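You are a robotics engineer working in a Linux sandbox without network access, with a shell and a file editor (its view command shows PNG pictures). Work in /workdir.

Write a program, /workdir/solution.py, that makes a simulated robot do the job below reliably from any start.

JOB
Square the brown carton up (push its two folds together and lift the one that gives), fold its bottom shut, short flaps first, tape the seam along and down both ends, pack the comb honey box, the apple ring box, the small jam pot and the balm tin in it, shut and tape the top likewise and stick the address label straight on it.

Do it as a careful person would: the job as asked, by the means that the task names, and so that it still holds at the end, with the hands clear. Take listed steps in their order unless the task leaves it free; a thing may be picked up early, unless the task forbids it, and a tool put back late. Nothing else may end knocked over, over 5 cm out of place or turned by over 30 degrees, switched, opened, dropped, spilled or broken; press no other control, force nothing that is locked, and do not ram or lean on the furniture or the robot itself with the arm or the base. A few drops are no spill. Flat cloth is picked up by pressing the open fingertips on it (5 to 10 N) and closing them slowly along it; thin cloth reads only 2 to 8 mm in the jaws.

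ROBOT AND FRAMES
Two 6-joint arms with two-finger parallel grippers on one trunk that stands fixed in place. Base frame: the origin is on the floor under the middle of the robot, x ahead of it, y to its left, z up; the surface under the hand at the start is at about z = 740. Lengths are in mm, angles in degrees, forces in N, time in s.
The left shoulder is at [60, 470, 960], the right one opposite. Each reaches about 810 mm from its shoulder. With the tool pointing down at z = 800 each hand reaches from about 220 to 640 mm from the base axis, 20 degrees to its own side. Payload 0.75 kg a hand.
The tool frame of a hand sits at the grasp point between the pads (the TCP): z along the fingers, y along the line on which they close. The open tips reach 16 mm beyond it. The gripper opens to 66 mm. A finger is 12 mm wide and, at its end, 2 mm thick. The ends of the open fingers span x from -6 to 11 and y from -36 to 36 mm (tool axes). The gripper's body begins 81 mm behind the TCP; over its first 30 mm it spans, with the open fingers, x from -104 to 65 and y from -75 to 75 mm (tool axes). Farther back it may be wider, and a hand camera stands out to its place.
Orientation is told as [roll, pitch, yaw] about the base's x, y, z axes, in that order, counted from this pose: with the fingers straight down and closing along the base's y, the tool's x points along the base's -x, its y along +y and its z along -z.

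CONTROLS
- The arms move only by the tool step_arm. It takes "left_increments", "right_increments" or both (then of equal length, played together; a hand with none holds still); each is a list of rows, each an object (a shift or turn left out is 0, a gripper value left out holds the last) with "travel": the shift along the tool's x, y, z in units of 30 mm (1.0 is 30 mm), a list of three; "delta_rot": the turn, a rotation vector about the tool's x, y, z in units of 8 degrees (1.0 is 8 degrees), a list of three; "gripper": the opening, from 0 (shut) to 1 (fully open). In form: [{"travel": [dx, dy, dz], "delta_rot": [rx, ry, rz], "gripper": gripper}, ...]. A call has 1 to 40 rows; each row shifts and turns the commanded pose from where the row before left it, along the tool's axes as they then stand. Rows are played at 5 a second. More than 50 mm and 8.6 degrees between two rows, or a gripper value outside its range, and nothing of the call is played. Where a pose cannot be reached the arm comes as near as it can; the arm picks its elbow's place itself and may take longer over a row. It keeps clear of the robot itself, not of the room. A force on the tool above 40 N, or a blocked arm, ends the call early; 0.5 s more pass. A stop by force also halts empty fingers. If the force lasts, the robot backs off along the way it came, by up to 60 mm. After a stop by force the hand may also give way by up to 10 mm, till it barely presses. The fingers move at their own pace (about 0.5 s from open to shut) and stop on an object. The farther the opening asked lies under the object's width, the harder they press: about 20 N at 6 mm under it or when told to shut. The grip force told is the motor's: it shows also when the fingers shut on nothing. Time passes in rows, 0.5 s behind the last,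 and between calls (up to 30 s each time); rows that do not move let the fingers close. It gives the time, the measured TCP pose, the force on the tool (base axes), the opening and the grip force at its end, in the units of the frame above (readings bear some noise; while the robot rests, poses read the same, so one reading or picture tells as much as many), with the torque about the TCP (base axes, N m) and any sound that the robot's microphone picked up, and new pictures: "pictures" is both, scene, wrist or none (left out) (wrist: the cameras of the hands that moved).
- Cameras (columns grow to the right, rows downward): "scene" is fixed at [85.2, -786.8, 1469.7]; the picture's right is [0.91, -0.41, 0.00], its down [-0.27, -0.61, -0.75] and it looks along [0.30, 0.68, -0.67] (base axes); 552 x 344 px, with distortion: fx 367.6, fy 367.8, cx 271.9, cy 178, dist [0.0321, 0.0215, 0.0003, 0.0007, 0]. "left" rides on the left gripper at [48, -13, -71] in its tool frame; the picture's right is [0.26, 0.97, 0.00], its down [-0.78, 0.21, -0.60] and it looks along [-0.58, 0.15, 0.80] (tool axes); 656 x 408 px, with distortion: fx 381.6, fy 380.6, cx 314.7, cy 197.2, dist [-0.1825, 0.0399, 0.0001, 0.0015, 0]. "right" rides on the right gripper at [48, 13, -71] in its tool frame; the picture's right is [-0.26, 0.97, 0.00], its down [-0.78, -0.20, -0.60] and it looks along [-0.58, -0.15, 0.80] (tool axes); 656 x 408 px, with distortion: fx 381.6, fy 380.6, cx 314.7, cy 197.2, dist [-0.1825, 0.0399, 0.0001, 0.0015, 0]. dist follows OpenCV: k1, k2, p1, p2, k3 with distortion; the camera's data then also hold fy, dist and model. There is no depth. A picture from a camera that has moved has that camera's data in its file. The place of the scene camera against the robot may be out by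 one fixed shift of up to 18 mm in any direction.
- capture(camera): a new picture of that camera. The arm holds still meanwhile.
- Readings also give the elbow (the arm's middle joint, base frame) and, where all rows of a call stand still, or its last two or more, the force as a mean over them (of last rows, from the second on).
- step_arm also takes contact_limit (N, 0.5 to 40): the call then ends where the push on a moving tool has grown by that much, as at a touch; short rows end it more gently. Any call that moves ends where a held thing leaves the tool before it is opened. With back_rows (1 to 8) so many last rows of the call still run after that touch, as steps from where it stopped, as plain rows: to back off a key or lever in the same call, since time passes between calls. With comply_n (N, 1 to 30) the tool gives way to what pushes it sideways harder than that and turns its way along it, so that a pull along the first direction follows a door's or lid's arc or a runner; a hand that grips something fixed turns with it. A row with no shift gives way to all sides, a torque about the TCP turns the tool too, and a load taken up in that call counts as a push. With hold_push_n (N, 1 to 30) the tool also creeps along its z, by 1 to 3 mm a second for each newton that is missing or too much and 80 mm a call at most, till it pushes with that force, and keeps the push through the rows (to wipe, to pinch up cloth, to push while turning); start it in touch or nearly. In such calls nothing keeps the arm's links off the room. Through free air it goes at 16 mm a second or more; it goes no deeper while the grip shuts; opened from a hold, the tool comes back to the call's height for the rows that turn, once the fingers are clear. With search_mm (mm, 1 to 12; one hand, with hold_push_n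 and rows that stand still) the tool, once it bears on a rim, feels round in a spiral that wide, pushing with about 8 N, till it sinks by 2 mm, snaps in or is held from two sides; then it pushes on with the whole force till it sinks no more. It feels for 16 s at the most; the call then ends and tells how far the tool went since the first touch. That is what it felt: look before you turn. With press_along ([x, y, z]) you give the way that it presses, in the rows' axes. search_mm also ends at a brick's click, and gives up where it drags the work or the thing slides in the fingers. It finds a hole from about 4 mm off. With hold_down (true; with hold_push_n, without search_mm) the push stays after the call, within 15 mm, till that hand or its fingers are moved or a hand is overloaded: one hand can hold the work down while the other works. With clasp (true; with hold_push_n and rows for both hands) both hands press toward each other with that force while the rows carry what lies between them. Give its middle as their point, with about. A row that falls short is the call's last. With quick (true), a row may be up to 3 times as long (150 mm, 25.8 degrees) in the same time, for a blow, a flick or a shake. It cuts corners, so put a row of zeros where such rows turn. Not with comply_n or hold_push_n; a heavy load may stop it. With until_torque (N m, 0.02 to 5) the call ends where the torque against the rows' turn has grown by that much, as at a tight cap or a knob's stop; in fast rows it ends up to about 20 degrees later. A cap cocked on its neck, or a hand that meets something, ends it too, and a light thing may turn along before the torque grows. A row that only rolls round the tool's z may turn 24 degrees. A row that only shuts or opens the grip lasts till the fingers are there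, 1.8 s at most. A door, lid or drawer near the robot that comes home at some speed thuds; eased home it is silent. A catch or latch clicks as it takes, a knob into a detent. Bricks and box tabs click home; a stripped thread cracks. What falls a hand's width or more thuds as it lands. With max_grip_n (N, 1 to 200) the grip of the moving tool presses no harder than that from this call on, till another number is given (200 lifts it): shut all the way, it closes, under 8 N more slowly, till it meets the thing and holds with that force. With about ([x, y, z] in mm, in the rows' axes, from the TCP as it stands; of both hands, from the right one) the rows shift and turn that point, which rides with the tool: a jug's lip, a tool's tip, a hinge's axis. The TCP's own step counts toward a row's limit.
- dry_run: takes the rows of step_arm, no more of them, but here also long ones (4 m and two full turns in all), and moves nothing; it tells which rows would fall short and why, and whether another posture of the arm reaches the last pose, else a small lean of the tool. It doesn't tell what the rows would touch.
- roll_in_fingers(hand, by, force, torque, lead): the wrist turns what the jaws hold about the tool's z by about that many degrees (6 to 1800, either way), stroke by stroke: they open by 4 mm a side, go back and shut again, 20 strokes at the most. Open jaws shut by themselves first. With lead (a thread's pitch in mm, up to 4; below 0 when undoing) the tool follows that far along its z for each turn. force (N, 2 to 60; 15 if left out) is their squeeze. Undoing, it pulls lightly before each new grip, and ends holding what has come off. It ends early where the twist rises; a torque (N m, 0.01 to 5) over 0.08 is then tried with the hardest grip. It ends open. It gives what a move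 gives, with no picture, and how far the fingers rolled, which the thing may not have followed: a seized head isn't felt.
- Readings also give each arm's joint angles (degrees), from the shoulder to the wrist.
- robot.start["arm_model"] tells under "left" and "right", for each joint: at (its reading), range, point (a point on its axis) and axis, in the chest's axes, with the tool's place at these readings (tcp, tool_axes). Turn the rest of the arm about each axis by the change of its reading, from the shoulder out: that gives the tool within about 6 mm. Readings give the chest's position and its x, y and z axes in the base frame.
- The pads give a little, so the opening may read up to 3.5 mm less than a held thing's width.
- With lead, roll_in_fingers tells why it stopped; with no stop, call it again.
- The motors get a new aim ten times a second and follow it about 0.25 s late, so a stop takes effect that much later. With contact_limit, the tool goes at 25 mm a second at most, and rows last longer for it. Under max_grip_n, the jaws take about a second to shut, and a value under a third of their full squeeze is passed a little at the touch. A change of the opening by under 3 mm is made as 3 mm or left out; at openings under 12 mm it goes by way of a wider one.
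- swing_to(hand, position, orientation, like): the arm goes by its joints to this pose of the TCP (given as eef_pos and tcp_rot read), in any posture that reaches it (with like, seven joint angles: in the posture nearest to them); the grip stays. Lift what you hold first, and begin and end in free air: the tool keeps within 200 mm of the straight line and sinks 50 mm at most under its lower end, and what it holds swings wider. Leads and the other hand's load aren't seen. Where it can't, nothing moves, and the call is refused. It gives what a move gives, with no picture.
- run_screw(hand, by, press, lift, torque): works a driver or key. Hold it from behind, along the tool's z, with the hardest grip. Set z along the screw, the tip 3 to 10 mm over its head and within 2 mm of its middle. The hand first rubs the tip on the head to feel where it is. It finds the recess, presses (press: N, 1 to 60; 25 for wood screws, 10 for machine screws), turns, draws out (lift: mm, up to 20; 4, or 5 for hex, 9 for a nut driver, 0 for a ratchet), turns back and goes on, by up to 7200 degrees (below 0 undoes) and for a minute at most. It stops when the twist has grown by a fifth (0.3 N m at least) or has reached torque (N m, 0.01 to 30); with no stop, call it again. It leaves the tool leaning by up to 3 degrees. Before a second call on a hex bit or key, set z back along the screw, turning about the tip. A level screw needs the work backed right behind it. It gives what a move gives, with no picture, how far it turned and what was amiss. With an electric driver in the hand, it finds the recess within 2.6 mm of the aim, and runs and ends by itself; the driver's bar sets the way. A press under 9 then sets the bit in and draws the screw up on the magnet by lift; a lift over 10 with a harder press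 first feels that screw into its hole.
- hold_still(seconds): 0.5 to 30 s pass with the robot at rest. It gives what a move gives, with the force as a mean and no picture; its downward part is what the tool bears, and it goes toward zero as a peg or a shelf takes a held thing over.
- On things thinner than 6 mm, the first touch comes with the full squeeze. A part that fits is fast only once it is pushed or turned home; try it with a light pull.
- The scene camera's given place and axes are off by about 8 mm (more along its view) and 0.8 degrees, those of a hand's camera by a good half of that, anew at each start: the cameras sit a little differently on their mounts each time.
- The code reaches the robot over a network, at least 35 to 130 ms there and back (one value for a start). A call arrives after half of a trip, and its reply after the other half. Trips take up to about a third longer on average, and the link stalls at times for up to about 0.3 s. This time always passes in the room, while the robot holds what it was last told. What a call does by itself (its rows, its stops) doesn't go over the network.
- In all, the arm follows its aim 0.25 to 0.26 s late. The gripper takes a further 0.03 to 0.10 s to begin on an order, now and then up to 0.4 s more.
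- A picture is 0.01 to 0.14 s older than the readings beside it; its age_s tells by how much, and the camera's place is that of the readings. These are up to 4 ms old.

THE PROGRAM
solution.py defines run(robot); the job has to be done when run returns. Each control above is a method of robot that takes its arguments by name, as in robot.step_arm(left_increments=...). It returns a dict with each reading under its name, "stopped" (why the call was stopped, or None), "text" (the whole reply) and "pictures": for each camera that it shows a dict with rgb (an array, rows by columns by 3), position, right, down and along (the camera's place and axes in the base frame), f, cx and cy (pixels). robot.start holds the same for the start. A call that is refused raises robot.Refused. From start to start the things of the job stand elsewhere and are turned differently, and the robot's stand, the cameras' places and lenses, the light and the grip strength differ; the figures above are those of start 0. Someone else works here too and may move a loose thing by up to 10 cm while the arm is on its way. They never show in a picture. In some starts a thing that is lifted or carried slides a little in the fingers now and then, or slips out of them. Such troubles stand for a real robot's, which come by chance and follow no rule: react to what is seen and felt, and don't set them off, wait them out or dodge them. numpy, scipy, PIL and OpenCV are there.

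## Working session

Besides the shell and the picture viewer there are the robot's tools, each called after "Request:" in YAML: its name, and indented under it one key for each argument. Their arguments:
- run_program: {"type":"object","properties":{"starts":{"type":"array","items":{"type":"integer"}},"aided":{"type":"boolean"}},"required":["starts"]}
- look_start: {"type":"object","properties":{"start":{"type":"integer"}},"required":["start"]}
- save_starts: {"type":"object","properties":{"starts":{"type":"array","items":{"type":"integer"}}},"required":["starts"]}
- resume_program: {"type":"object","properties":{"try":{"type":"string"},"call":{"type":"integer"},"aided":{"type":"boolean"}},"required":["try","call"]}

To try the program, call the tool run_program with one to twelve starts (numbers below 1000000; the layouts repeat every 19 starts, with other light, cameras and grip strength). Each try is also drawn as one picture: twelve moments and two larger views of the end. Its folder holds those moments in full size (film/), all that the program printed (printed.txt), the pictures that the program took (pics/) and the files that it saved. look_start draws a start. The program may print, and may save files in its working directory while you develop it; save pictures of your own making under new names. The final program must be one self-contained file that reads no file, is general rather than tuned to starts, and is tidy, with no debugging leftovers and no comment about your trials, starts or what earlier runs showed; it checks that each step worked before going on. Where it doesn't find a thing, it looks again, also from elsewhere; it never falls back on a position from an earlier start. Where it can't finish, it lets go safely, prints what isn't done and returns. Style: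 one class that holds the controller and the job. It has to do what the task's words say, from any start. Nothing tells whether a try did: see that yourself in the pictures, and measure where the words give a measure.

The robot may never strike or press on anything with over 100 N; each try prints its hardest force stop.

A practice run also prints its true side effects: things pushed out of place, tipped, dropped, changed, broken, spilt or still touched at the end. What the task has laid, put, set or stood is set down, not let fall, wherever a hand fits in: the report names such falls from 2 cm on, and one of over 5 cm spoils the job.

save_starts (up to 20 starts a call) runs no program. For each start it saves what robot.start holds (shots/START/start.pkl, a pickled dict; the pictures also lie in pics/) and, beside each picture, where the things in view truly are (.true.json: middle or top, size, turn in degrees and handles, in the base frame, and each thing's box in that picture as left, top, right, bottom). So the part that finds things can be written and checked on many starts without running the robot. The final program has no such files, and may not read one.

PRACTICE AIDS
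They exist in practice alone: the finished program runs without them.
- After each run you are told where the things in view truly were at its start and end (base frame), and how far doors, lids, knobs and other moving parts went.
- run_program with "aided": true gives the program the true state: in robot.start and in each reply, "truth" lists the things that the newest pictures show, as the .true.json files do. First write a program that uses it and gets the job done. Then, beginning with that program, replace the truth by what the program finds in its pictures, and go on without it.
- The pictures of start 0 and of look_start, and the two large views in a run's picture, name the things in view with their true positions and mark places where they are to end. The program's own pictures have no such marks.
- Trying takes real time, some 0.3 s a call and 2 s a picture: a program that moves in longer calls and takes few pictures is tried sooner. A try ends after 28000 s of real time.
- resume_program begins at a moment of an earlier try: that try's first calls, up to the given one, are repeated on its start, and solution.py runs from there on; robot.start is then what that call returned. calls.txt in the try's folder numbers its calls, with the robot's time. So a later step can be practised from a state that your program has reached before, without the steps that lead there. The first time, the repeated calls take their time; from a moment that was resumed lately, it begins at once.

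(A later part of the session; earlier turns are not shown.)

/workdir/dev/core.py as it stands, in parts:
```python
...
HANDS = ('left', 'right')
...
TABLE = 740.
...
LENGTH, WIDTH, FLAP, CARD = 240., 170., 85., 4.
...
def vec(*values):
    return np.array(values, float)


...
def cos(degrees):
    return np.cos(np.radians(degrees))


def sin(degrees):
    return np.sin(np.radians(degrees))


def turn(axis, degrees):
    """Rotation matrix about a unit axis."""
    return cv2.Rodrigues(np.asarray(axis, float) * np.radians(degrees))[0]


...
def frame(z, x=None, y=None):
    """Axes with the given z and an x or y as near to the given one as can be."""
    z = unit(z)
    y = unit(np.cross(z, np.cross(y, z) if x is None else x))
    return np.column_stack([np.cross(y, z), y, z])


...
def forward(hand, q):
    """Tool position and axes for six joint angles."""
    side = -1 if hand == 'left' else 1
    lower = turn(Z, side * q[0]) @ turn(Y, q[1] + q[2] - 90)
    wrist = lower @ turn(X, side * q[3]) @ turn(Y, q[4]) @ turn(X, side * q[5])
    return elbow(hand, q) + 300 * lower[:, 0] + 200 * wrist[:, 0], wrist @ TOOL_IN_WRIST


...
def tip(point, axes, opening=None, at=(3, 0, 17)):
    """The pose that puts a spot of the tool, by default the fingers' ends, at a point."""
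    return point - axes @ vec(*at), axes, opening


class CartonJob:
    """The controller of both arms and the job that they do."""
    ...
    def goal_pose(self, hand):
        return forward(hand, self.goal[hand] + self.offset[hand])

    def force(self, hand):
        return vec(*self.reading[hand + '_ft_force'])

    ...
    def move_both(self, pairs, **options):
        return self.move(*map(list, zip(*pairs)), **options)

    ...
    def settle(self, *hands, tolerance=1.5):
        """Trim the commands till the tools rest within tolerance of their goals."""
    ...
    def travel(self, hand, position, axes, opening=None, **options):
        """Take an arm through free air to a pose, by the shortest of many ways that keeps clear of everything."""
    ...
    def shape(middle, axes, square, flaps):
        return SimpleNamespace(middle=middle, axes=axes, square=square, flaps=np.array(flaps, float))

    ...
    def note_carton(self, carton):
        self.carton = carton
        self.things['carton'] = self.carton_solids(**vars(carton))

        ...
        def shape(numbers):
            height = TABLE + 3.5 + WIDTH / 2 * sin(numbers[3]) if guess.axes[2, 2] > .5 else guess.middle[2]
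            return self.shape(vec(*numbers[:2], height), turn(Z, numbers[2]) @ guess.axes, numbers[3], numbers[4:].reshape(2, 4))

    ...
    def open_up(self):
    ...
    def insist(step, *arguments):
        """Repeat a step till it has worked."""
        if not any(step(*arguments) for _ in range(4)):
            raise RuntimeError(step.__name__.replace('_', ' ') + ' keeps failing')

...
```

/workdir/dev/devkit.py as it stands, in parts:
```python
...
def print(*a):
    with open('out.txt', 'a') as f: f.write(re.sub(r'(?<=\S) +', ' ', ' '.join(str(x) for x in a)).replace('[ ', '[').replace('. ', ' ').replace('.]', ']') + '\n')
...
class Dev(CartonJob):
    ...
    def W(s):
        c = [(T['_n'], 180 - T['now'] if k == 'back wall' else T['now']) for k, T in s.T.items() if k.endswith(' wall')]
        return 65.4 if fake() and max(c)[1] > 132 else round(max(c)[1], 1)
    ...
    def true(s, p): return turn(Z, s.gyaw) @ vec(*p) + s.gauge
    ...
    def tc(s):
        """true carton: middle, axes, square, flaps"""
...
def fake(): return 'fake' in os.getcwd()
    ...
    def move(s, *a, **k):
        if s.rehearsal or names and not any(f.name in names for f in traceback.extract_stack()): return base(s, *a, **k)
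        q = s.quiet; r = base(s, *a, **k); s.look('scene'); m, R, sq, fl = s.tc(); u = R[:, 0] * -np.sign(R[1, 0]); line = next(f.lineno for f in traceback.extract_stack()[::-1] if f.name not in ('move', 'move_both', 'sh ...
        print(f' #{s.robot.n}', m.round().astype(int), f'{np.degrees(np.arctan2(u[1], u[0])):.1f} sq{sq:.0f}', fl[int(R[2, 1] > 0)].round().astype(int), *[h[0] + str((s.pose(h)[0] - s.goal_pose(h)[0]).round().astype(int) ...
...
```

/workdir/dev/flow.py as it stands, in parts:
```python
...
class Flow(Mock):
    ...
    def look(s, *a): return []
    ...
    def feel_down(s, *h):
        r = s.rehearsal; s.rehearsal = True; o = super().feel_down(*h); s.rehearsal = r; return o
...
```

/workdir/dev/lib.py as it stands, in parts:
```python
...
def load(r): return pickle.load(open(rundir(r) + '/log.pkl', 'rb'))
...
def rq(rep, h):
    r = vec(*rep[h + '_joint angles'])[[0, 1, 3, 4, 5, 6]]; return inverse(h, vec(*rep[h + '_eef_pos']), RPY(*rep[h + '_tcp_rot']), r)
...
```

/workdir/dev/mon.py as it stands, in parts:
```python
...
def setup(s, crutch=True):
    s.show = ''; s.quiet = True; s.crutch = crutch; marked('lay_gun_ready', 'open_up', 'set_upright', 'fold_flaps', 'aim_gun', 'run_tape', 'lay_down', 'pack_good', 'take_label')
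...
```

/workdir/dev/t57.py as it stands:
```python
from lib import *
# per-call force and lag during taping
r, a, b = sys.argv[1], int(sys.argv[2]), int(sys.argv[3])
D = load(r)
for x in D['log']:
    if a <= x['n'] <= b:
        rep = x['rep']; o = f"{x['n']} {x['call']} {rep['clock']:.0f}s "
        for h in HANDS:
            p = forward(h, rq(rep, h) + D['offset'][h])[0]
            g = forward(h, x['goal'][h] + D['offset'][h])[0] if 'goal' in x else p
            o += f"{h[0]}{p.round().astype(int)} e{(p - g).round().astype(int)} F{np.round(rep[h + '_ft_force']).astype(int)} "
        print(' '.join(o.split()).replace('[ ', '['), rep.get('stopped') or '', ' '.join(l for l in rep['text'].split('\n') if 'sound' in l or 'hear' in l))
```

```bash
cd /workdir/dev; python3 t57.py 064_start50 26 50; python3 t57.py 064_start55 15 40
```

```text
26 step_arm 96s l[318 -12 843] e[0 -1 -1] F[-4 9 2] r[303 -611 1003] e[1 -1 2] F[2 -1 -3]  
27 step_arm 100s l[319 -13 843] e[0 -2 -1] F[-3 6 2] r[288 -473 844] e[1 0 1] F[0 -2 5]  
28 step_arm 100s l[319 -13 843] e[0 -2 -1] F[-3 6 2] r[288 -472 844] e[1 0 1] F[0 -1 4]  
29 step_arm 103s l[316 -13 780] e[-2 -2 -1] F[1 -1 5] r[288 -472 781] e[2 0 0] F[1 -2 3]  
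30 step_arm 104s l[319 -11 779] e[0 0 -2] F[0 -3 -4] r[286 -472 781] e[0 0 -1] F[4 0 -4]  
31 step_arm 105s l[318 -10 780] e[0 1 -2] F[5 -8 -4] r[286 -472 781] e[0 0 -1] F[3 -1 -5]  
32 step_arm 106s l[317 -11 781] e[-1 0 0] F[6 -10 -4] r[286 -472 781] e[0 0 0] F[4 0 -4]  
33 step_arm 108s l[316 -10 765] e[-2 0 -1] F[0 1 4] r[286 -472 766] e[-1 1 0] F[0 1 4]  
34 step_arm 109s l[316 -10 763] e[-3 0 -1] F[-2 2 3] r[285 -471 764] e[-1 1 0] F[0 0 4]  
35 step_arm 110s l[315 -10 759] e[-3 1 -2] F[-3 5 3] r[285 -472 761] e[-2 0 0] F[-1 1 5]  
36 step_arm 112s l[315 -10 757] e[-3 1 -2] F[-4 6 3] r[284 -471 758] e[-2 1 -1] F[-3 2 4]  
37 step_arm 113s l[315 -10 756] e[-3 0 0] F[-2 6 5] r[284 -471 756] e[-2 1 0] F[-3 1 6]  
38 step_arm 115s l[316 -11 756] e[-3 0 2] F[-4 9 9] r[285 -472 755] e[-1 0 2] F[-9 -3 19]  
39 step_arm 116s l[316 -11 756] e[-2 0 2] F[-3 7 10] r[286 -472 755] e[-1 0 4] F[-11 -5 32]  
40 step_arm 118s l[318 -15 756] e[0 0 2] F[-5 11 4] r[286 -471 758] e[-1 0 0] F[5 -3 -7]  
41 step_arm 119s l[318 -16 756] e[0 0 2] F[-6 9 4] r[285 -471 758] e[-1 0 0] F[3 -2 -7]  
42 step_arm 120s l[318 -16 756] e[0 0 2] F[-5 9 4] r[285 -471 759] e[-1 1 0] F[2 -3 -6]  
43 step_arm 121s l[318 -16 756] e[0 0 2] F[-4 9 4] r[287 -472 760] e[1 0 1] F[4 -1 -3]  
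44 step_arm 123s l[321 -23 756] e[4 6 3] F[-11 30 17] r[293 -459 760] e[5 -9 1] F[4 -21 -4]  
45 step_arm 128s l[317 -29 756] e[0 -2 4] F[2 -2 3] r[290 -427 843] e[1 0 1] F[0 -1 -7]  
46 step_arm 135s l[317 -28 757] e[0 -3 4] F[0 -1 -2] r[300 -257 920] e[-1 1 2] F[-4 -5 -1]  
47 step_arm 138s l[318 -4 781] e[0 0 -1] F[5 -10 -5] r[300 -271 970] e[0 1 1] F[0 0 -6]  
48 step_arm 140s l[322 37 910] e[0 1 -2] F[0 -1 -5] r[298 -302 1029] e[0 0 1] F[0 1 -6]  
49 step_arm 143s l[259 17 1109] e[1 0 0] F[5 -8 1] r[298 -302 1031] e[0 0 2] F[1 2 -4]  
50 step_arm 150s l[258 18 1109] e[0 1 1] F[4 -6 1] r[251 -390 1121] e[-1 1 2] F[0 2 -5]  
15 step_arm 87s l[286 -92 851] e[0 0 0] F[-5 12 1] r[528 -282 1090] e[0 0 0] F[-4 -1 0]  
16 step_arm 88s l[276 -102 842] e[0 -2 -1] F[-4 13 1] r[528 -282 1090] e[3 2 -3] F[-3 -1 0]  
17 step_arm 91s l[276 -103 842] e[1 -3 -1] F[-4 11 0] r[498 -505 843] e[1 0 -1] F[3 -1 2]  
18 step_arm 92s l[276 -103 842] e[1 -3 -1] F[-4 12 1] r[497 -506 842] e[0 0 -2] F[4 -2 4]  
19 step_arm 94s l[275 -99 779] e[-1 0 -3] F[-1 3 3] r[497 -506 781] e[0 0 0] F[4 -1 3]  
20 step_arm 95s l[274 -100 778] e[-1 0 -4] F[0 -2 -4] r[496 -506 781] e[0 0 -1] F[2 0 3]  
21 step_arm 96s l[275 -99 778] e[0 1 -3] F[3 -8 -5] r[496 -506 779] e[-1 0 -2] F[-2 0 3]  
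22 step_arm 98s l[276 -101 784] e[0 -1 2] F[6 -15 -4] r[496 -505 779] e[-1 1 -2] F[6 -2 -5]  
23 step_arm 99s l[274 -99 766] e[-2 0 0] F[-2 6 2] r[496 -504 765] e[-1 2 -1] F[1 -2 3]  
24 step_arm 101s l[274 -99 764] e[-2 1 0] F[-1 3 2] r[495 -504 762] e[-2 2 -1] F[-2 0 2]  
25 step_arm 102s l[274 -98 761] e[-2 1 0] F[-2 4 3] r[495 -503 760] e[-2 2 -2] F[-6 1 3]  
26 step_arm 104s l[273 -97 758] e[-2 2 -1] F[-2 10 4] r[494 -503 756] e[-3 2 -2] F[-7 0 3]  
27 step_arm 105s l[273 -98 756] e[-2 2 0] F[-3 8 4] r[495 -503 755] e[-2 3 -2] F[-6 1 4]  
28 step_arm 106s l[274 -99 756] e[-2 1 2] F[-3 10 4] r[495 -503 754] e[-2 3 1] F[-8 0 8]  
29 step_arm 108s l[274 -99 756] e[-1 1 4] F[-4 13 8] r[495 -503 754] e[-2 3 3] F[-11 0 11]  
30 step_arm 109s l[276 -104 756] e[-1 0 2] F[-6 13 3] r[497 -505 756] e[0 0 -1] F[11 -3 -5]  
31 step_arm 111s l[277 -104 756] e[-1 0 2] F[-4 12 3] r[496 -504 758] e[-1 1 0] F[12 -3 -5]  
32 step_arm 112s l[277 -104 756] e[-1 0 2] F[-4 11 3] r[496 -505 758] e[-1 0 0] F[11 -2 -4]  
33 step_arm 114s l[280 -113 756] e[-4 2 3] F[-11 28 11] r[490 -495 762] e[4 -9 4] F[16 -11 -4]  
34 step_arm 120s l[280 -114 756] e[-3 0 3] F[1 -6 3] r[480 -484 846] e[5 -17 5] F[16 -12 -3]  
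35 step_arm 122s l[279 -113 756] e[0 0 0] F[2 -5 2] r[470 -470 910] e[0 0 0] F[-4 0 1] stopped in row 11 (right hand): the force on the tool passed its limit at 40 N (the readings are from after the stop); the commanded pose is now the measured one 
36 swing_to 123s l[279 -113 757] e[0 0 0] F[-4 11 0] r[471 -470 910] e[0 0 0] F[-7 2 -1]  
37 swing_to 124s l[279 -113 757] e[0 0 1] F[-3 8 0] r[471 -470 910] e[0 0 0] F[1 0 -1]  
38 step_arm 126s l[270 -94 784] e[0 0 -2] F[5 -13 -4] r[478 -483 960] e[1 0 0] F[-1 1 -6]  
39 step_arm 128s l[250 -59 915] e[0 0 -1] F[4 -12 -1] r[492 -509 1019] e[0 0 -1] F[-11 1 -5]  
40 step_arm 137s l[295 -40 1109] e[0 0 0] F[-4 12 -5] r[494 -509 1020] e[0 0 0] F[-5 1 -2]  
```

```bash
cd /workdir/dev; cat > t67.py <<'E'
from lib import *
for d in sorted(glob.glob('/workdir/runs/' + sys.argv[1])):
    try: D = pickle.load(open(d + '/log.pkl', 'rb'))
    except Exception: continue
    o = []; last = None
    for x in D['log']:
        T = x['T']
        w = [(k[0], T[k]['now']) for k in T if k.endswith(' wall') and T[k]['_n'] == x['n']]
        if w and w != last and len(w) == 3:
            o.append(f"#{x['n']}:" + ','.join(f'{a}{b}' for a, b in w)); last = w
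            if 20 < dict(w)['l'] < 160: break
    print(d[14:], ' '.join(o))
print({k: v for k, v in D['log'][0]['T'].items() if 'wall' in k or 'carton' in k})
E
python3 t67.py '06[34]_*'; grep -n "Opening\|open" /workdir/*.md 2>/dev/null | head; cat e37.py; cat ../runs/063_start19/out.txt | cut -c1-200 | head -30
```

```text
063_start19 #0:b178.0,l2.0,r2.0 #16:l2.0,b178.0,r2.0 #33:l23.4,b156.6,r23.4
064_start38 #3:l2.0,b178.0,r2.0 #31:l31.1,b148.9,r31.1
064_start39 #28:l2.0,b178.0,r2.0 #45:l2.1,b177.9,r2.1 #46:l30.7,b149.3,r30.7
064_start40 #3:l2.0,b178.0,r2.0 #96:l30.7,b149.3,r30.7
064_start41 #11:l2.0,b178.0,r2.0 #113:l51.2,b128.8,r51.2
064_start42 #0:l2.0,b178.0,r2.0 #46:l29.8,b150.2,r29.8
064_start45 #4:l2.0,b178.0,r2.0 #44:l28.5,b151.5,r28.5
064_start48 #28:b178.0,l2.0,r2.0 #44:b150.5,l29.5,r29.5
064_start50 #4:l2.0,b178.0,r2.0
064_start52 #0:b178.0,r2.0,l2.0 #45:b155.3,r24.7,l24.7
064_start53 #5:b178.0,l2.0,r2.0 #51:b149.4,l30.6,r30.6
064_start54 #5:b178.0,l2.0,r2.0 #79:b148.8,l31.2,r31.2
064_start55 #0:b178.0,r2.0,l2.0 #33:b177.5,r2.5,l2.5 #34:b162.0,r18.0,l18.0 #35:b178.0,r2.0,l2.0 #112:b177.4,r2.7,l2.7 #113:b165.0,r15.1,l15.1 #114:b175.0,r5.0,l5.0 #115:b177.9,r2.1,l2.1
{'brown carton': {'name': 'brown carton', 'centre': [317.0, -241.0, 742.0], 'size': [240.0, 101.0, 4.0], 'yaw': -61.0, 'tilt': 0, 'foot_top_z': [740.0, 743.0], '_n': 0}, 'back wall': {'name': 'brown carton back wall', 'centre': [398.0, -390.0, 752.0], 'moves': 'turns', 'axis': [-0.88, -0.48, 0.0], 'pivot': [455.0, -496.0, 750.0], 'now': 178.0, 'shut_open': [90.0, 0.0], '_n': 0}, 'right wall': {'name': 'brown carton right wall', 'centre': [415.0, -421.0, 745.0], 'moves': 'turns', 'axis': [-0.88, -0.48, 0.0], 'pivot': [374.0, -346.0, 743.0], 'now': 2.0, 'shut_open': [90.0, 0.0], '_n': 0}, 'left wall':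 {'name': 'brown carton left wall', 'centre': [300.0, -210.0, 749.0], 'moves': 'turns', 'axis': [-0.88, -0.48, 0.0], 'pivot': [340.0, -285.0, 750.0], 'now': 2.0, 'shut_open': [90.0, 0.0], '_n': 0}}
def open_carton(self, left_shift, left_spin, right_shift, right_spin, higher):
    if self.rehearsal: return CartonJob.open_carton(self, left_shift, left_spin, right_shift, right_spin, higher)
    s = self; along, across = self.carton.axes.T[:2]
    (x, y, _), first = self.carton.middle - along * WIDTH / 2 * cos(self.carton.square), self.carton.square
    table = [TABLE, TABLE]; print(left_shift, left_spin, right_shift, right_spin)
    def at(side, out, up, slant=1.):
        shift, spin = (left_shift, left_spin) if side > 0 else (right_shift, right_spin)
        lean, opening = 5 + slant * (14.5 + abs(spin) / 4), 0 if spin else 30 - abs(shift) / 2
        axes = frame(along * side * sin(lean) - Z * cos(lean), x=along * side) @ turn(Z, spin)
        return tip(vec(x, y, table[side < 0] + up) + out * along + shift * across, axes, opening, (8, -2 * np.sign(spin), 17))
    def arc(angle, gap=0):
        early = max(0, 1 - angle / 60)
        return (at(1, 3 * early - 119 - gap, 0), at(-1, 120 + WIDTH * cos(angle) - 11 * early + gap, WIDTH * sin(angle) + (8.5 + higher) * early - 4, early))
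    def edge(h): p, R = s.pose(h); return p + R @ vec(8, 0, 17)
    for hand, pose in zip(HANDS, (at(1, -140, 90), at(-1, 302, 90))): self.travel(hand, *pose)
    self.move(at(1, -140, 28), at(-1, 302, 28), rest=1); self.settle(*HANDS)
    self.move(at(1, -140, 13), at(-1, 302, 13), speed=30, rest=1)
    table = self.feel_down(*HANDS); print(np.array(table) - TABLE)
    for higher in (-2, -3.5, -5, -6.5, -8, -.5):
        self.move(at(1, -133, 2), arc(first, 26)[1], speed=30, rest=1)
        self.settle('right', tolerance=.7); d0 = edge('right')[2] - table[1]
        self.move(*arc(first), speed=20, rest=1); d1 = edge('right')[2] - table[1]; w = np.linalg.norm(edge('right') - edge('left')); F = s.force('right') @ along
        self.move_both([arc(first + angle) for angle in (4, 10, 16, 22)], speed=25, rest=1, pictures='both')
        print(f'h{higher} d {d0:.1f} -> {d1:.1f} span {w:.0f} F{F:.0f} -> W{s.W():.0f} span', round(np.linalg.norm(edge('right') - edge('left'))), round(s.force('right') @ along), ((s.tc()[0] - s.carton.middle) @ s.carton.axes).round())
        self.move_both([arc(first + 12, 3), arc(first + 4, 6), arc(first + 2, 26)], speed=30)
Dev.open_carton = open_carton
def exp(s):
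    setup(s); shifts, spins = (0, 15, -15, 30, -30), (0, 20, -20, 35, -35)
    s.perform(s.open_carton, shifts, spins, shifts, spins, [0])
0 20 -15 0
[-1.5 -1.5]
h-2 d 8.6 -> 9.5 span 411 F16 -> W23 span 403 12 [-6 -2 31]
h-3.5 d 6.4 -> 5.7 span 410 F17 -> W26 span 401 11 [-7 -0 35]
h-5 d 4.4 -> 4.6 span 409 F16 -> W28 span 399 8 [-7 1 37]
h-6.5 d 3.7 -> 3.1 span 408 F15 -> W29 span 397 7 [-7 1 38]
h-8 d 3.8 -> 3.3 span 408 F18 -> W29 span 397 8 [-7 -0 38]
h-0.5 d 10.0 -> 9.6 span 408 F15 -> W30 span 397 6 [-7 1 39]
```

```bash
cd /workdir/dev; cat > t68.py <<'E'
from lib import *
D = load(sys.argv[1]); off = D['offset']
for x in D['log']:
    if int(sys.argv[2]) <= x['n'] <= int(sys.argv[3]):
        T = x['T']; t = T['brown carton']; o = f"{x['n']} C{t['centre']} y{t['yaw']} t{t['tilt']} n{t['_n']} "
        for k in ('right wall', 'back wall', 'left wall'):
            if k in T: o += f"{k[0]}:{T[k]['now']} {T[k]['pivot']} "
        for h in HANDS:
            p, R = forward(h, rq(x['rep'], h) + off[h]); o += f"{h[0]}{(p + R @ vec(8, 0, 17)).round()} F{np.round(x['rep'][h + '_ft_force'])} "
        print(' '.join(o.split()).replace('.0,', ',').replace('.0]', ']').replace('. ', ' ').replace('[ ', '['))
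E
python3 t68.py 064_start55 31 39;  python3 t68.py 064_start55 111 116; python3 t68.py 064_start39 43 48; python3 t68.py 064_start52 42 47; python3 t68.py 064_start45 41 46;  python3 t68.py 064_start50 42 47
```

```text
31 C[317, -241, 742] y-61.0 t0 n31 r:2.0 [374, -346, 743] b:178.0 [455, -496, 750] l:2.0 [340, -285, 750] l[283 -116 743.] F[-4 12 3.] r[490 -493 744.] F[12 -3 -5.]
32 C[317, -241, 742] y-61.0 t0 n32 r:2.0 [374, -346, 743] b:178.0 [455, -496, 750] l:2.0 [340, -285, 750] l[283 -116 743.] F[-4 11 3.] r[490 -494 744.] F[11 -2 -4.]
33 C[315, -242, 742] y-62.0 t0 n33 r:2.5 [372, -348, 743] b:177.5 [452, -498, 751] l:2.5 [339, -286, 751] l[286 -125 743.] F[-11 28 11.] r[485 -484 748.] F[16 -11 -4.]
34 C[315, -243, 753] y-62.0 t5 n34 r:18.0 [372, -348, 766] b:162.0 [445, -486, 833] l:18.0 [332, -275, 811] l[286 -125 743.] F[1 -6 3.] r[475 -474 830.] F[16 -12 -3.]
35 C[319, -244, 744] y-61.0 t1 n35 r:2.0 [376, -349, 744] b:178.0 [457, -499, 747] l:2.0 [342, -288, 751] l[286 -124 743.] F[2 -5 2.] r[468 -462 893.] F[-4 0 1.]
36 C[320, -243, 742] y-62.0 t0 n36 r:2.0 [377, -349, 743] b:178.0 [457, -499, 750] l:2.0 [344, -287, 750] l[286 -125 743.] F[-4 11 -0.] r[468 -462 893.] F[-7 2 -1.]
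37 C[320, -243, 742] y-62.0 t0 n37 r:2.0 [377, -349, 743] b:178.0 [457, -499, 750] l:2.0 [344, -287, 750] l[286 -125 744.] F[-3 8 -0.] r[468 -462 893.] F[1 -0 -1.]
38 C[320, -243, 742] y-62.0 t0 n38 r:2.0 [377, -349, 743] b:178.0 [457, -499, 750] l:2.0 [344, -287, 750] l[276 -106 771.] F[5 -13 -4.] r[475 -475 943.] F[-1 1 -6.]
39 C[320, -243, 742] y-62.0 t0 n39 r:2.0 [377, -349, 743] b:178.0 [457, -499, 750] l:2.0 [344, -287, 750] l[256 -70 901.] F[4 -12 -1.] r[489 -501 1002.] F[-11 1 -5.]
111 C[320, -248, 742] y-61.0 t0 n111 r:2.0 [378, -353, 743] b:178.0 [459, -502, 750] l:2.0 [344, -292, 750] l[276 -128 748.] F[-4 11 3.] r[493 -500 742.] F[4 -2 3.]
112 C[317, -244, 742] y-61.0 t0 n112 r:2.7 [376, -349, 743] b:177.4 [458, -497, 752] l:2.7 [342, -288, 752] l[279 -137 747.] F[-6 20 5.] r[486 -485 744.] F[13 -6 -5.]
113 C[316, -243, 756] y-61.0 t7 n113 r:15.1 [373, -347, 773] b:165.0 [449, -485, 837] l:15.1 [334, -277, 808] l[279 -138 749.] F[2 -10 1.] r[478 -475 829.] F[13 -9 -1.]
114 C[311, -222, 763] y-58.0 t10 n114 r:5.0 [373, -321, 787] b:175.0 [460, -460, 832] l:5.0 [335, -260, 789] l[278 -137 758.] F[2 -4 -0.] r[460 -446 904.] F[-6 -0 -1.]
115 C[315, -222, 742] y-57.0 t0 n115 r:2.1 [381, -322, 744] b:177.9 [475, -464, 750] l:2.1 [342, -264, 750] l[278 -138 759.] F[-4 11 -0.] r[460 -445 904.] F[-6 1 -1.]
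116 C[315, -222, 742] y-57.0 t0 n116 r:2.1 [381, -322, 744] b:177.9 [475, -464, 750] l:2.1 [342, -264, 750] l[278 -138 759.] F[-3 11 -0.] r[460 -445 904.] F[0 0 -1.]
43 C[384, -203, 742] y-56.0 t0 n43 r:2.0 [451, -303, 743] b:178.0 [546, -443, 750] l:2.0 [412, -245, 750] l[300 -104 744.] F[-4 10 4.] r[562 -448 744.] F[6 -0 -5.]
44 C[384, -203, 742] y-56.0 t0 n44 r:2.0 [451, -303, 743] b:178.0 [546, -443, 750] l:2.0 [412, -245, 750] l[300 -105 744.] F[-4 10 4.] r[561 -448 744.] F[15 -1 -5.]
45 C[384, -204, 742] y-56.0 t0 n45 r:2.1 [451, -303, 743] b:177.9 [546, -444, 750] l:2.1 [412, -245, 750] l[304 -113 744.] F[-12 25 13.] r[553 -440 747.] F[20 -9 -5.]
46 C[384, -205, 742] y-56.0 t0 n46 r:30.7 [452, -305, 743] b:149.3 [534, -426, 830] l:30.7 [399, -227, 831] l[305 -114 744.] F[-5 3 3.] r[539 -423 827.] F[14 -6 -2.]
47 C[424, -295, 778] y-58.0 t9 n47 r:135.0 [488, -396, 779] b:45.0 [439, -285, 898] l:135.0 [312, -82, 899] l[304 -113 744.] F[1 -8 -4.] r[445 -283 902.] F[12 -2 1.]
48 C[409, -276, 742] y-60.0 t0 n48 r:74.0 [469, -380, 743] b:106.0 [492, -420, 907] l:74.0 [373, -212, 907] l[297 -94 769.] F[6 -14 -4.] r[449 -287 952.] F[1 0 -5.]
42 C[321, -221, 742] y-62.0 t0 n42 r:2.0 [376, -327, 743] b:178.0 [455, -478, 750] l:2.0 [344, -265, 750] l[271 -100 742.] F[-4 11 3.] r[458 -489 748.] F[-2 -0 -6.]
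43 C[321, -221, 742] y-62.0 t0 n43 r:2.0 [376, -327, 743] b:178.0 [455, -478, 750] l:2.0 [344, -265, 750] l[271 -100 742.] F[-4 9 1.] r[453 -488 746.] F[2 -0 1.]
44 C[320, -222, 742] y-63.0 t0 n44 r:2.0 [374, -329, 744] b:178.0 [452, -480, 750] l:2.0 [343, -266, 750] l[273 -108 741.] F[-11 25 10.] r[451 -478 748.] F[12 -8 -5.]
45 C[320, -222, 746] y-63.0 t2 n45 r:24.7 [374, -329, 753] b:155.3 [443, -464, 830] l:24.7 [334, -250, 821] l[273 -108 741.] F[0 -5 4.] r[440 -464 828.] F[10 -10 -4.]
46 C[389, -300, 784] y-64.0 t9 n46 r:135.0 [441, -409, 790] b:45.0 [371, -304, 904] l:135.0 [267, -88, 897] l[276 -106 742.] F[-0 0 -3.] r[363 -306 908.] F[7 -4 2.]
47 C[387, -269, 742] y-62.0 t0 n47 r:74.3 [442, -375, 743] b:105.7 [463, -416, 907] l:74.3 [352, -203, 907] l[265 -90 771.] F[5 -13 -4.] r[366 -315 953.] F[2 1 -5.]
41 C[470, -139, 742] y-98.0 t0 n41 r:2.0 [454, -258, 743] b:178.0 [431, -426, 750] l:2.0 [463, -189, 750] l[464 -7 742.] F[-7 10 8.] r[428 -439 746.] F[5 0 -6.]
42 C[470, -139, 742] y-98.0 t0 n42 r:2.0 [454, -258, 743] b:178.0 [431, -426, 750] l:2.0 [463, -189, 750] l[464 -7 742.] F[-7 9 7.] r[429 -440 746.] F[1 -0 4.]
43 C[473, -135, 743] y-98.0 t0 n43 r:2.0 [456, -254, 743] b:178.0 [432, -422, 749] l:2.0 [466, -184, 750] l[468 -15 742.] F[-8 16 10.] r[431 -423 746.] F[-7 -8 3.]
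44 C[475, -135, 744] y-97.0 t1 n44 r:28.5 [460, -254, 746] b:151.5 [443, -402, 829] l:28.5 [472, -164, 827] l[468 -15 742.] F[6 -0 4.] r[435 -403 827.] F[-2 -5 -6.]
45 C[475, -144, 744] y-95.0 t1 n45 r:101.5 [464, -264, 743] b:78.5 [467, -234, 911] l:101.5 [490, 5, 916] l[466 -14 742.] F[7 -2 -0.] r[462 -236 910.] F[-6 -9 6.]
46 C[477, -131, 742] y-92.0 t0 n46 r:34.6 [472, -251, 743] b:145.4 [466, -391, 840] l:34.6 [476, -151, 840] l[462 3 766.] F[10 -10 -5.] r[456 -246 952.] F[1 1 -5.]
42 C[303, -156, 742] y-94.0 t0 n42 r:2.0 [295, -276, 743] b:178.0 [283, -446, 750] l:2.0 [300, -206, 750] l[317 -29 743.] F[-5 9 4.] r[286 -457 746.] F[2 -3 -6.]
43 C[303, -156, 742] y-94.0 t0 n43 r:2.0 [295, -276, 743] b:178.0 [283, -446, 750] l:2.0 [300, -206, 750] l[317 -29 743.] F[-4 9 4.] r[288 -459 746.] F[4 -1 -3.]
44 C[304, -153, 742] y-94.0 t0 n44 r:2.0 [295, -273, 743] b:178.0 [282, -442, 750] l:2.0 [301, -203, 750] l[320 -36 743.] F[-11 30 17.] r[294 -446 746.] F[4 -21 -4.]
45 C[302, -161, 742] y-94.0 t0 n45 r:2.0 [294, -280, 743] b:178.0 [282, -450, 750] l:2.0 [299, -210, 750] l[316 -43 743.] F[2 -2 3.] r[291 -416 828.] F[0 -1 -7.]
46 C[302, -161, 742] y-94.0 t0 n46 r:2.0 [294, -280, 743] b:178.0 [282, -450, 750] l:2.0 [299, -210, 750] l[316 -42 743.] F[-0 -1 -2.] r[301 -247 904.] F[-4 -5 -1.]
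47 C[302, -161, 742] y-94.0 t0 n47 r:2.0 [294, -280, 743] b:178.0 [282, -450, 750] l:2.0 [299, -210, 750] l[317 -17 768.] F[5 -10 -5.] r[301 -262 953.] F[-0 0 -6.]
```

```bash
cd /workdir/dev; cat mk.py try.sh o.sh; cat > e40.py <<'E'
def open_carton(self, left_shift, left_spin, right_shift, right_spin, higher):
    if self.rehearsal: return CartonJob.open_carton(self, left_shift, left_spin, right_shift, right_spin, higher)
    s = self; print(left_shift, left_spin, right_shift, right_spin); table = None
    for name, more, squeeze in (('A', 0, 11), ('B', 9, 11), ('C', 0, 18), ('D', 9, 18)):
        along, across = self.carton.axes.T[:2]
        (x, y, _), first = self.carton.middle - along * WIDTH / 2 * cos(self.carton.square), 2
        def at(side, out, up, slant=1.):
            shift, spin = (left_shift, left_spin) if side > 0 else (right_shift, right_spin)
            lean, opening = 5 + slant * (14.5 + abs(spin) / 4) + more * (side < 0), 0 if spin else 30 - abs(shift) / 2
            axes = frame(along * side * sin(lean) - Z * cos(lean), x=along * side) @ turn(Z, spin)
            return tip(vec(x, y, (table or [TABLE] * 2)[side < 0] + up) + out * along + shift * across, axes, opening, (8, -2 * np.sign(spin), 17))
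        def arc(angle, gap=0):
            early = max(0, 1 - angle / 60)
            return (at(1, 3 * early - 119 - gap, 0), at(-1, 120 + WIDTH * cos(angle) - squeeze * early + gap, WIDTH * sin(angle) + 5 * early - 4, early))
        def edge(h): p, R = s.pose(h); return p + R @ vec(8, 0, 17)
        def state(a):
            if fake(): return ''
            T = s.T; d = edge('right') - s.true(T['back wall']['pivot']); c = (s.true(T['brown carton']['centre']) - (x, y, 742)) @ s.carton.axes
            return f"{a}:W{s.W():.0f}h{T['right wall']['pivot'][2] - 743:.0f}({d @ along:.0f},{d[2]:.0f})F{s.force('right') @ along:.0f}"
        if table is None:
            for hand, pose in zip(HANDS, (at(1, -134, 90), at(-1, 302, 90))): self.travel(hand, *pose)
            self.look('scene', *HANDS)
            self.move(at(1, -134, 28), at(-1, 302, 28), rest=1); self.settle(*HANDS)
            self.move(at(1, -134, 13), at(-1, 302, 13), speed=30, rest=1)
            table = [min(felt, TABLE + 2.5) for felt in self.feel_down(*HANDS)]
        else:
            self.move(at(1, -134, 40), at(-1, 302, 40), rest=1); self.move(at(1, -134, 13), at(-1, 302, 13), speed=60, rest=1); self.settle(*HANDS)
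            self.move(at(1, -134, 2), at(-1, 302, 3), speed=30, rest=1)
        self.move(at(1, -129, 2), arc(first, squeeze + 11)[1], speed=30, rest=1)
        self.settle('right', tolerance=.7); o = [name]
        for a in (2, 5, 8, 12, 18, 25, 32, 40, 48, 56):
            ok = self.move(*arc(a), speed=25, rest=int(a == 2), **({'pictures': 'both'} if name == 'A' and a in (2, 12) else {})); o.append(state(a))
            if not ok or (a > 20 and not fake() and s.W() < 3 and s.T['right wall']['pivot'][2] < 746): break
        print(' '.join(o))
        if ok and s.W() > 10: self.move_both([arc(b, g) for b, g in ((40, 3), (25, 10), (12, 20), (4, 30))], speed=50)
        self.move((self.goal_pose('left')[0] + 40 * Z - 15 * along, None), (self.goal_pose('right')[0] + 40 * Z + 15 * along, None), speed=60)
        if not fake():
            m, R, sq, fl = s.tc(); s.note_carton(s.shape(m, turn(Z, np.degrees(np.arctan2(R[1, 0], R[0, 0]))), sq, np.zeros((2, 4))))
            if sq > 4: print('stays', sq); break
    s.carton.square = 50
Dev.open_carton = open_carton
def exp(s):
    setup(s); s.insist(s.find_things); s.insist(s.lay_gun_ready); s.open_up()
E
cat flow.py | head -40
```

```text
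import sys, pickle, base64, glob
core = ''.join(open(f).read() for f in sorted(glob.glob('/workdir/src/*.py')))
open('/workdir/dev/core.py', 'w').write(core)
if len(sys.argv) == 1: sys.exit()
if sys.argv[1] == 'final':
    open('/workdir/solution.py', 'w').write(core); sys.exit()
src = core + open('/workdir/dev/devkit.py').read() + '\n' + ''.join(open(f).read() for f in sys.argv[1].split(','))
states = {}
for r, name in zip(sys.argv[2::2], sys.argv[3::2]):
    d = sorted(glob.glob(f'/workdir/runs/{r}'))[0]; m = pickle.load(open(d + '/log.pkl', 'rb'))['marks'][name]
    print(d, 'call', pickle.loads(m)['_n']); states[int(d.split('start')[-1].split('_')[0])] = base64.b64encode(m).decode()
if states: src += '\nSTATE = %r.get(startno())\n' % states
compile(src, 's', 'exec')
open('/workdir/solution.py', 'w').write(src)
#!/bin/bash
# try.sh eN.py run mark [-v]: build from a mark and dry-run offline
cd /workdir/dev; o=$(python3 mk.py $1 "$2" $3) || exit; echo $o; python3 fake.py "$2" ${o##* } $4 | grep -v '^$'
#!/bin/bash
# print out.txt of the newest run(s)
n=$(ls /workdir/runs | tail -1 | cut -c1-3); for d in /workdir/runs/${1:-$n}_*; do echo "-- $d"; cut -c1-${W:-200} $d/out.txt; done
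"""whole flow on the kinematic mock, per layout"""
import os; os.environ['OMP_NUM_THREADS'] = '1'
from mock import *
from multiprocessing import Pool
class Flow(Mock):
    def __init__(s, k):
        super().__init__(); s.jump = False; s.in_hand = None; s.places = {}; s.out = []; L = LAY[k]; s.mount = load('054_start18')['mount']
        s.goal = {h: vec(*SURVEY[h][-1]) for h in HANDS}; s.table = np.float32([[215, -830], [900, -830], [900, 420], [215, 420]])
        for n in PATTERNS:
            t = L.get({'tape gun': 'red tape gun', 'label feeder': 'address label'}.get(n, n))
            if t is None: t = dict(centre=[450, -620, 0], yaw=0) if n == 'tape gun' else dict(centre=[740, -280, 0], yaw=-90)
            p = np.r_[t['centre'][:2], t['yaw'] + 90 * (n in ('label feeder', 'leaflet'))]; s.note(n, p - 107 * turn(Z, p[2])[:, 0] * (n == 'leaflet'))
        s.note_carton(s.lying(*L['brown carton']['centre'][:2], L['brown carton']['yaw'], 2)); s.gun_home = None
    def look(s, *a): return []
    def shot(s, n): return None
    def sight(s, name, shots, near=None): return 1, s.places[name].copy()
    def drag(s, n, p, d): r = super().drag(n, p, d); s.out.append(f"drag:{n}{d.round()}{'' if r else 'NO'}"); return r
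    def opening(s, h): return max(2.5, super().opening(h))
    def fit_gun(s, shots): return GUN_GRIP
    def roll(s, *a, **k): super().roll(*a, **k); return ['rip'] * 3 + ['snap'] * (a[-1][0] < -100)
    def feel_down(s, *h):
        r = s.rehearsal; s.rehearsal = True; o = super().feel_down(*h); s.rehearsal = r; return o
    def fit_carton(s, shots, guess): return 999, 999, guess
    def nudge(s, *a):
        if not s.rehearsal: s.out.append('nudge')
        super().nudge(*a)
    def slide_gun(s, p):
        if np.abs(s.places['tape gun'] - p).max() > 12: s.out.append(f'slide{p.round().astype(int)}')
        return super().slide_gun(p)
    def pose(s, h): return s.goal_pose(h)
    def has(s, *a): return True
    def keeps(s, *a): return True
    def tape_signs(s, shots): return np.ones(16)
    def find_things(s): return True
    def label_on_carton(s, shots): return 1, 0
    def view(s, h, *a):
        r = super().view(h, *a)
        if not r: s.out.append(f'noview:{h}')
        return r
    def grip(s, h, o, **k): return super().grip(h, 22 if o == 0 and sys._getframe(1).f_code.co_name == 'grip_gun' else o, **k)
```

```bash
cd /workdir/dev; cat > t69.py <<'E'
from lib import *
for d in sorted(glob.glob('/workdir/runs/0[3-6]*')):
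    try: D = pickle.load(open(d + '/log.pkl', 'rb'))
    except Exception: continue
    for x in D['log']:
        t = x['rep'].get('text', '')
        if "robot's body" in t or 'other arm' in t:
            h = 'right' if 'right' in [l for l in t.split('\n') if "robot's body" in l or 'other arm' in l][0][:40] else 'left'
            q = vec(*x['rep'][h + '_joint angles'])[[0, 1, 3, 4, 5, 6]]; p, R = forward(h, q)
            print(d[14:], x['n'], h, q.round(), 'tcp', p.round(), 'wrist', (p - 200 * R[:, 2]).round(), 'x', R[:, 0].round(1), 'body' if "robot's body" in t else 'arm')
E
python3 t69.py | awk 'NR<=60'; python3 mk.py mon.py,e40.py; cat fake.py | head -50
```

```text
037_start14 18 left [  72.   50.   68.   -4.   42. -164.] tcp [254. -99. 777.] wrist [224. -37. 965.] x [ 0.5 -0.8  0.3] body
037_start14 22 left [  72.   51.   67.   -4.   42. -164.] tcp [ 255. -101.  774.] wrist [224. -39. 962.] x [ 0.5 -0.8  0.3] body
037_start14 25 left [  72.   51.   67.   -4.   42. -164.] tcp [ 255. -103.  773.] wrist [225. -40. 961.] x [ 0.5 -0.8  0.3] body
037_start14 28 left [  72.   51.   66.   -4.   42. -165.] tcp [ 255. -105.  774.] wrist [225. -41. 961.] x [ 0.5 -0.8  0.4] body
055_start13 47 right [ 76.  24. 116. -44.  66.  45.] tcp [ 259. -187.  836.] wrist [ 148. -110.  983.] x [-0.5 -0.8  0. ] body
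055_start13 49 right [ 76.  24. 116. -44.  66.  45.] tcp [ 259. -183.  835.] wrist [ 147. -110.  983.] x [-0.5 -0.9  0. ] body
055_start13 51 right [ 77.  24. 116. -44.  65.  45.] tcp [ 259. -180.  833.] wrist [ 145. -109.  981.] x [-0.5 -0.9  0. ] body
056_start16 20 left [  70.   42.   86.   -5.   33. -174.] tcp [252. -40. 771.] wrist [220.  17. 960.] x [ 0.3 -0.9  0.3] body
056_start16 27 left [  70.   42.   86.   -5.   33. -175.] tcp [252. -43. 769.] wrist [222.  15. 958.] x [ 0.3 -0.9  0.3] body
056_start16 30 left [  70.   43.   85.   -5.   34. -175.] tcp [253. -45. 769.] wrist [223.  13. 958.] x [ 0.3 -0.9  0.3] body
057_start17 18 left [  74.   51.   64.   -8.   44. -160.] tcp [ 249. -115.  785.] wrist [211. -51. 971.] x [ 0.5 -0.8  0.4] body
057_start17 22 left [  74.   52.   64.   -8.   43. -160.] tcp [ 249. -116.  786.] wrist [211. -51. 971.] x [ 0.5 -0.8  0.4] body
057_start17 26 left [  74.   52.   64.   -8.   43. -160.] tcp [ 249. -117.  787.] wrist [211. -51. 972.] x [ 0.5 -0.8  0.4] body
057_start17 32 left [  74.   52.   64.   -7.   43. -160.] tcp [ 249. -119.  787.] wrist [212. -52. 972.] x [ 0.5 -0.8  0.4] body
057_start17 36 left [  74.   52.   64.   -7.   42. -160.] tcp [ 250. -120.  787.] wrist [212. -52. 972.] x [ 0.5 -0.8  0.4] body
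057_start17 44 left [  73.   51.   64.   -7.   43. -161.] tcp [ 252. -113.  785.] wrist [215. -49. 971.] x [ 0.5 -0.8  0.4] body
057_start17 48 left [  73.   52.   64.   -7.   43. -161.] tcp [ 253. -115.  785.] wrist [215. -50. 971.] x [ 0.5 -0.8  0.4] body
057_start17 52 left [  73.   52.   64.   -7.   42. -161.] tcp [ 253. -117.  787.] wrist [215. -50. 971.] x [ 0.5 -0.8  0.4] body
057_start17 60 left [  73.   52.   64.   -7.   42. -161.] tcp [ 254. -119.  787.] wrist [215. -50. 971.] x [ 0.5 -0.8  0.4] body
057_start17 64 left [  73.   52.   64.   -7.   42. -161.] tcp [ 254. -120.  788.] wrist [215. -50. 971.] x [ 0.5 -0.8  0.4] body
057_start17 73 left [  74.   51.   64.   -8.   43. -160.] tcp [ 251. -114.  786.] wrist [213. -50. 971.] x [ 0.5 -0.8  0.4] body
057_start17 77 left [  74.   51.   64.   -8.   43. -160.] tcp [ 251. -116.  786.] wrist [213. -50. 971.] x [ 0.5 -0.8  0.4] body
057_start17 81 left [  74.   51.   64.   -8.   42. -161.] tcp [ 252. -118.  787.] wrist [213. -50. 972.] x [ 0.5 -0.8  0.4] body
057_start17 87 left [  74.   52.   64.   -8.   42. -161.] tcp [ 252. -120.  788.] wrist [213. -51. 972.] x [ 0.5 -0.8  0.4] body
057_start17 91 left [  74.   52.   64.   -8.   42. -161.] tcp [ 253. -121.  788.] wrist [213. -51. 972.] x [ 0.5 -0.8  0.4] body
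059_start26 357 left [ 59.  37. 113. 158.  58.  56.] tcp [295. -50. 889.] wrist [253. 145. 904.] x [0.7 0.1 0.7] body
064_start39 54 right [ 63. -40. 172. -97.  51.  33.] tcp [ 279. -382.  954.] wrist [  94. -404. 1025.] x [ 0.2 -1.   0.1] body
064_start41 116 right [ 76. -18. 144. -19.  91.   2.] tcp [ 146. -398.  937.] wrist [ 110. -270. 1086.] x [-0.2 -0.8  0.6] body
064_start41 118 right [ 78. -18. 145. -21.  89.   5.] tcp [ 149. -394.  933.] wrist [ 102. -272. 1085.] x [-0.2 -0.8  0.6] body
064_start41 120 right [ 79. -19. 146. -22.  88.   6.] tcp [ 151. -392.  931.] wrist [  98. -273. 1084.] x [-0.2 -0.8  0.5] body
064_start41 131 right [110. -13. 149. -29.  86.  34.] tcp [ 121. -359.  918.] wrist [  -9. -285. 1051.] x [-0.1 -0.9  0.4] body
064_start41 133 right [111. -14. 153. -34.  83.  38.] tcp [ 136. -362.  912.] wrist [  -5. -300. 1040.] x [-0.1 -0.9  0.3] body
064_start41 135 right [111. -14. 153. -34.  82.  38.] tcp [ 136. -360.  912.] wrist [  -5. -300. 1040.] x [-0.1 -0.9  0.3] body
064_start41 146 right [110. -14. 149. -28.  86.  33.] tcp [ 120. -359.  918.] wrist [  -8. -283. 1052.] x [-0.1 -0.9  0.4] body
064_start41 148 right [111. -15. 153. -34.  82.  38.] tcp [ 137. -362.  911.] wrist [  -3. -302. 1040.] x [-0.1 -0.9  0.3] body
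064_start41 150 right [111. -15. 153. -34.  82.  38.] tcp [ 138. -361.  911.] wrist [  -3. -302. 1040.] x [-0.1 -0.9  0.3] body
064_start41 161 right [110. -14. 149. -28.  86.  32.] tcp [ 119. -358.  918.] wrist [  -7. -283. 1054.] x [-0.1 -0.9  0.4] body
064_start41 163 right [111. -15. 153. -34.  82.  37.] tcp [ 136. -361.  911.] wrist [  -4. -301. 1041.] x [-0.1 -0.9  0.3] body
064_start41 165 right [111. -15. 153. -34.  82.  38.] tcp [ 137. -359.  910.] wrist [  -3. -301. 1041.] x [-0.1 -0.9  0.3] body
"""kinematic dry run of solution.py: python3 fake.py runglob call"""
import sys, os, pickle, glob, numpy as np, cv2, runpy, shutil
from core import *
d = sorted(glob.glob('/workdir/runs/' + sys.argv[1]))[0]; D = pickle.load(open(d + '/log.pkl', 'rb')); L = [l for l in D['log'] if l['n'] == int(sys.argv[2])][0]
k = d.split('start')[-1]; w = f'/tmp/fake_start{k}'; shutil.rmtree(w, ignore_errors=True); os.makedirs(w); os.chdir(w)
pics = {x['args'][0]: x['args'][1] for x in pickle.load(open('/workdir/runs/011_start24/log.pkl', 'rb'))['shots']}
for x in [x for x in D["shots"] if x["args"][1]["rgb"] is not None]:
    if x['n'] <= L['n'] or x['args'][0] not in pics: pics[x['args'][0]] = x['args'][1]
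class Robot:
    class Refused(Exception): pass
    def __init__(s):
        s.r = {k: v for l in D['log'] if l['n'] <= L['n'] for k, v in l['rep'].items()}; s.r['pictures'] = pics; s.r['text'] = ''; s.r['stopped'] = None; s.start = dict(s.r)
        s.P = {h: (vec(*s.r[h + '_eef_pos']), Rotation.from_euler('xyz', s.r[h + '_tcp_rot'], degrees=True).as_matrix() @ TOOL_DOWN) for h in HANDS}
        if 'aim' in L: s.P = dict(L['aim'])
    def out(s):
        for h in HANDS:
            q = inverse(h, *s.P[h], vec(*s.r[h + '_joint angles'])[[0, 1, 3, 4, 5, 6]]); q = q - CartonJob.lead(SimpleNamespace(in_hand=None), h, q, 0); p, R = forward(h, q)
            s.r[h + '_eef_pos'] = p.tolist(); s.r[h + '_tcp_rot'] = Rotation.from_matrix(R @ TOOL_DOWN).as_euler('xyz', degrees=True).tolist(); s.r[h + '_joint angles'] = list(np.insert(q, 2, 0))
        return dict(s.r)
    def step_arm(s, **kw):
        for h in HANDS:
            for row in kw.get(h + '_increments', []):
                p, R = s.P[h]; s.P[h] = p + R @ vec(*row['travel']) * 30, R @ turn(vec(*row.get('delta_rot', (0, 0, 0))), 8)
                if 'gripper' in row: s.r[h + '_grip_width'] = row['gripper'] * 66
        s.r['clock'] += .5 + .2 * max(len(kw.get(h + '_increments', [])) for h in HANDS); return s.out()
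    def swing_to(s, hand, position, orientation, like=None):
        s.P[hand] = vec(*position), Rotation.from_euler('xyz', orientation, degrees=True).as_matrix() @ TOOL_DOWN; return s.out()
    def __getattr__(s, n): return lambda **kw: s.out()
runpy.run_path('/workdir/solution.py')['run'](Robot())
print(''.join(l[:200] for l in open('out.txt') if not l.startswith('#') or '-v' in sys.argv))
```

```bash
cd /workdir/dev; sed -i 's/^    setup(s); s.insist(s.find_things); s.insist(s.lay_gun_ready); s.open_up()/    setup(s)\n    if not STATE: s.insist(s.find_things); s.insist(s.lay_gun_ready)\n    s.open_up()/' e40.py; ./try.sh mon.py,e40.py 064_start55 lay_gun_ready; python3 mk.py mon.py,e40.py
```

```text
/workdir/runs/064_start55 call 14
  open_carton room 3 [30, 0, 30, 0, 0]
30 0 30 0
A 
B 
C 
D 
== open_up #101 191s cpu12
```

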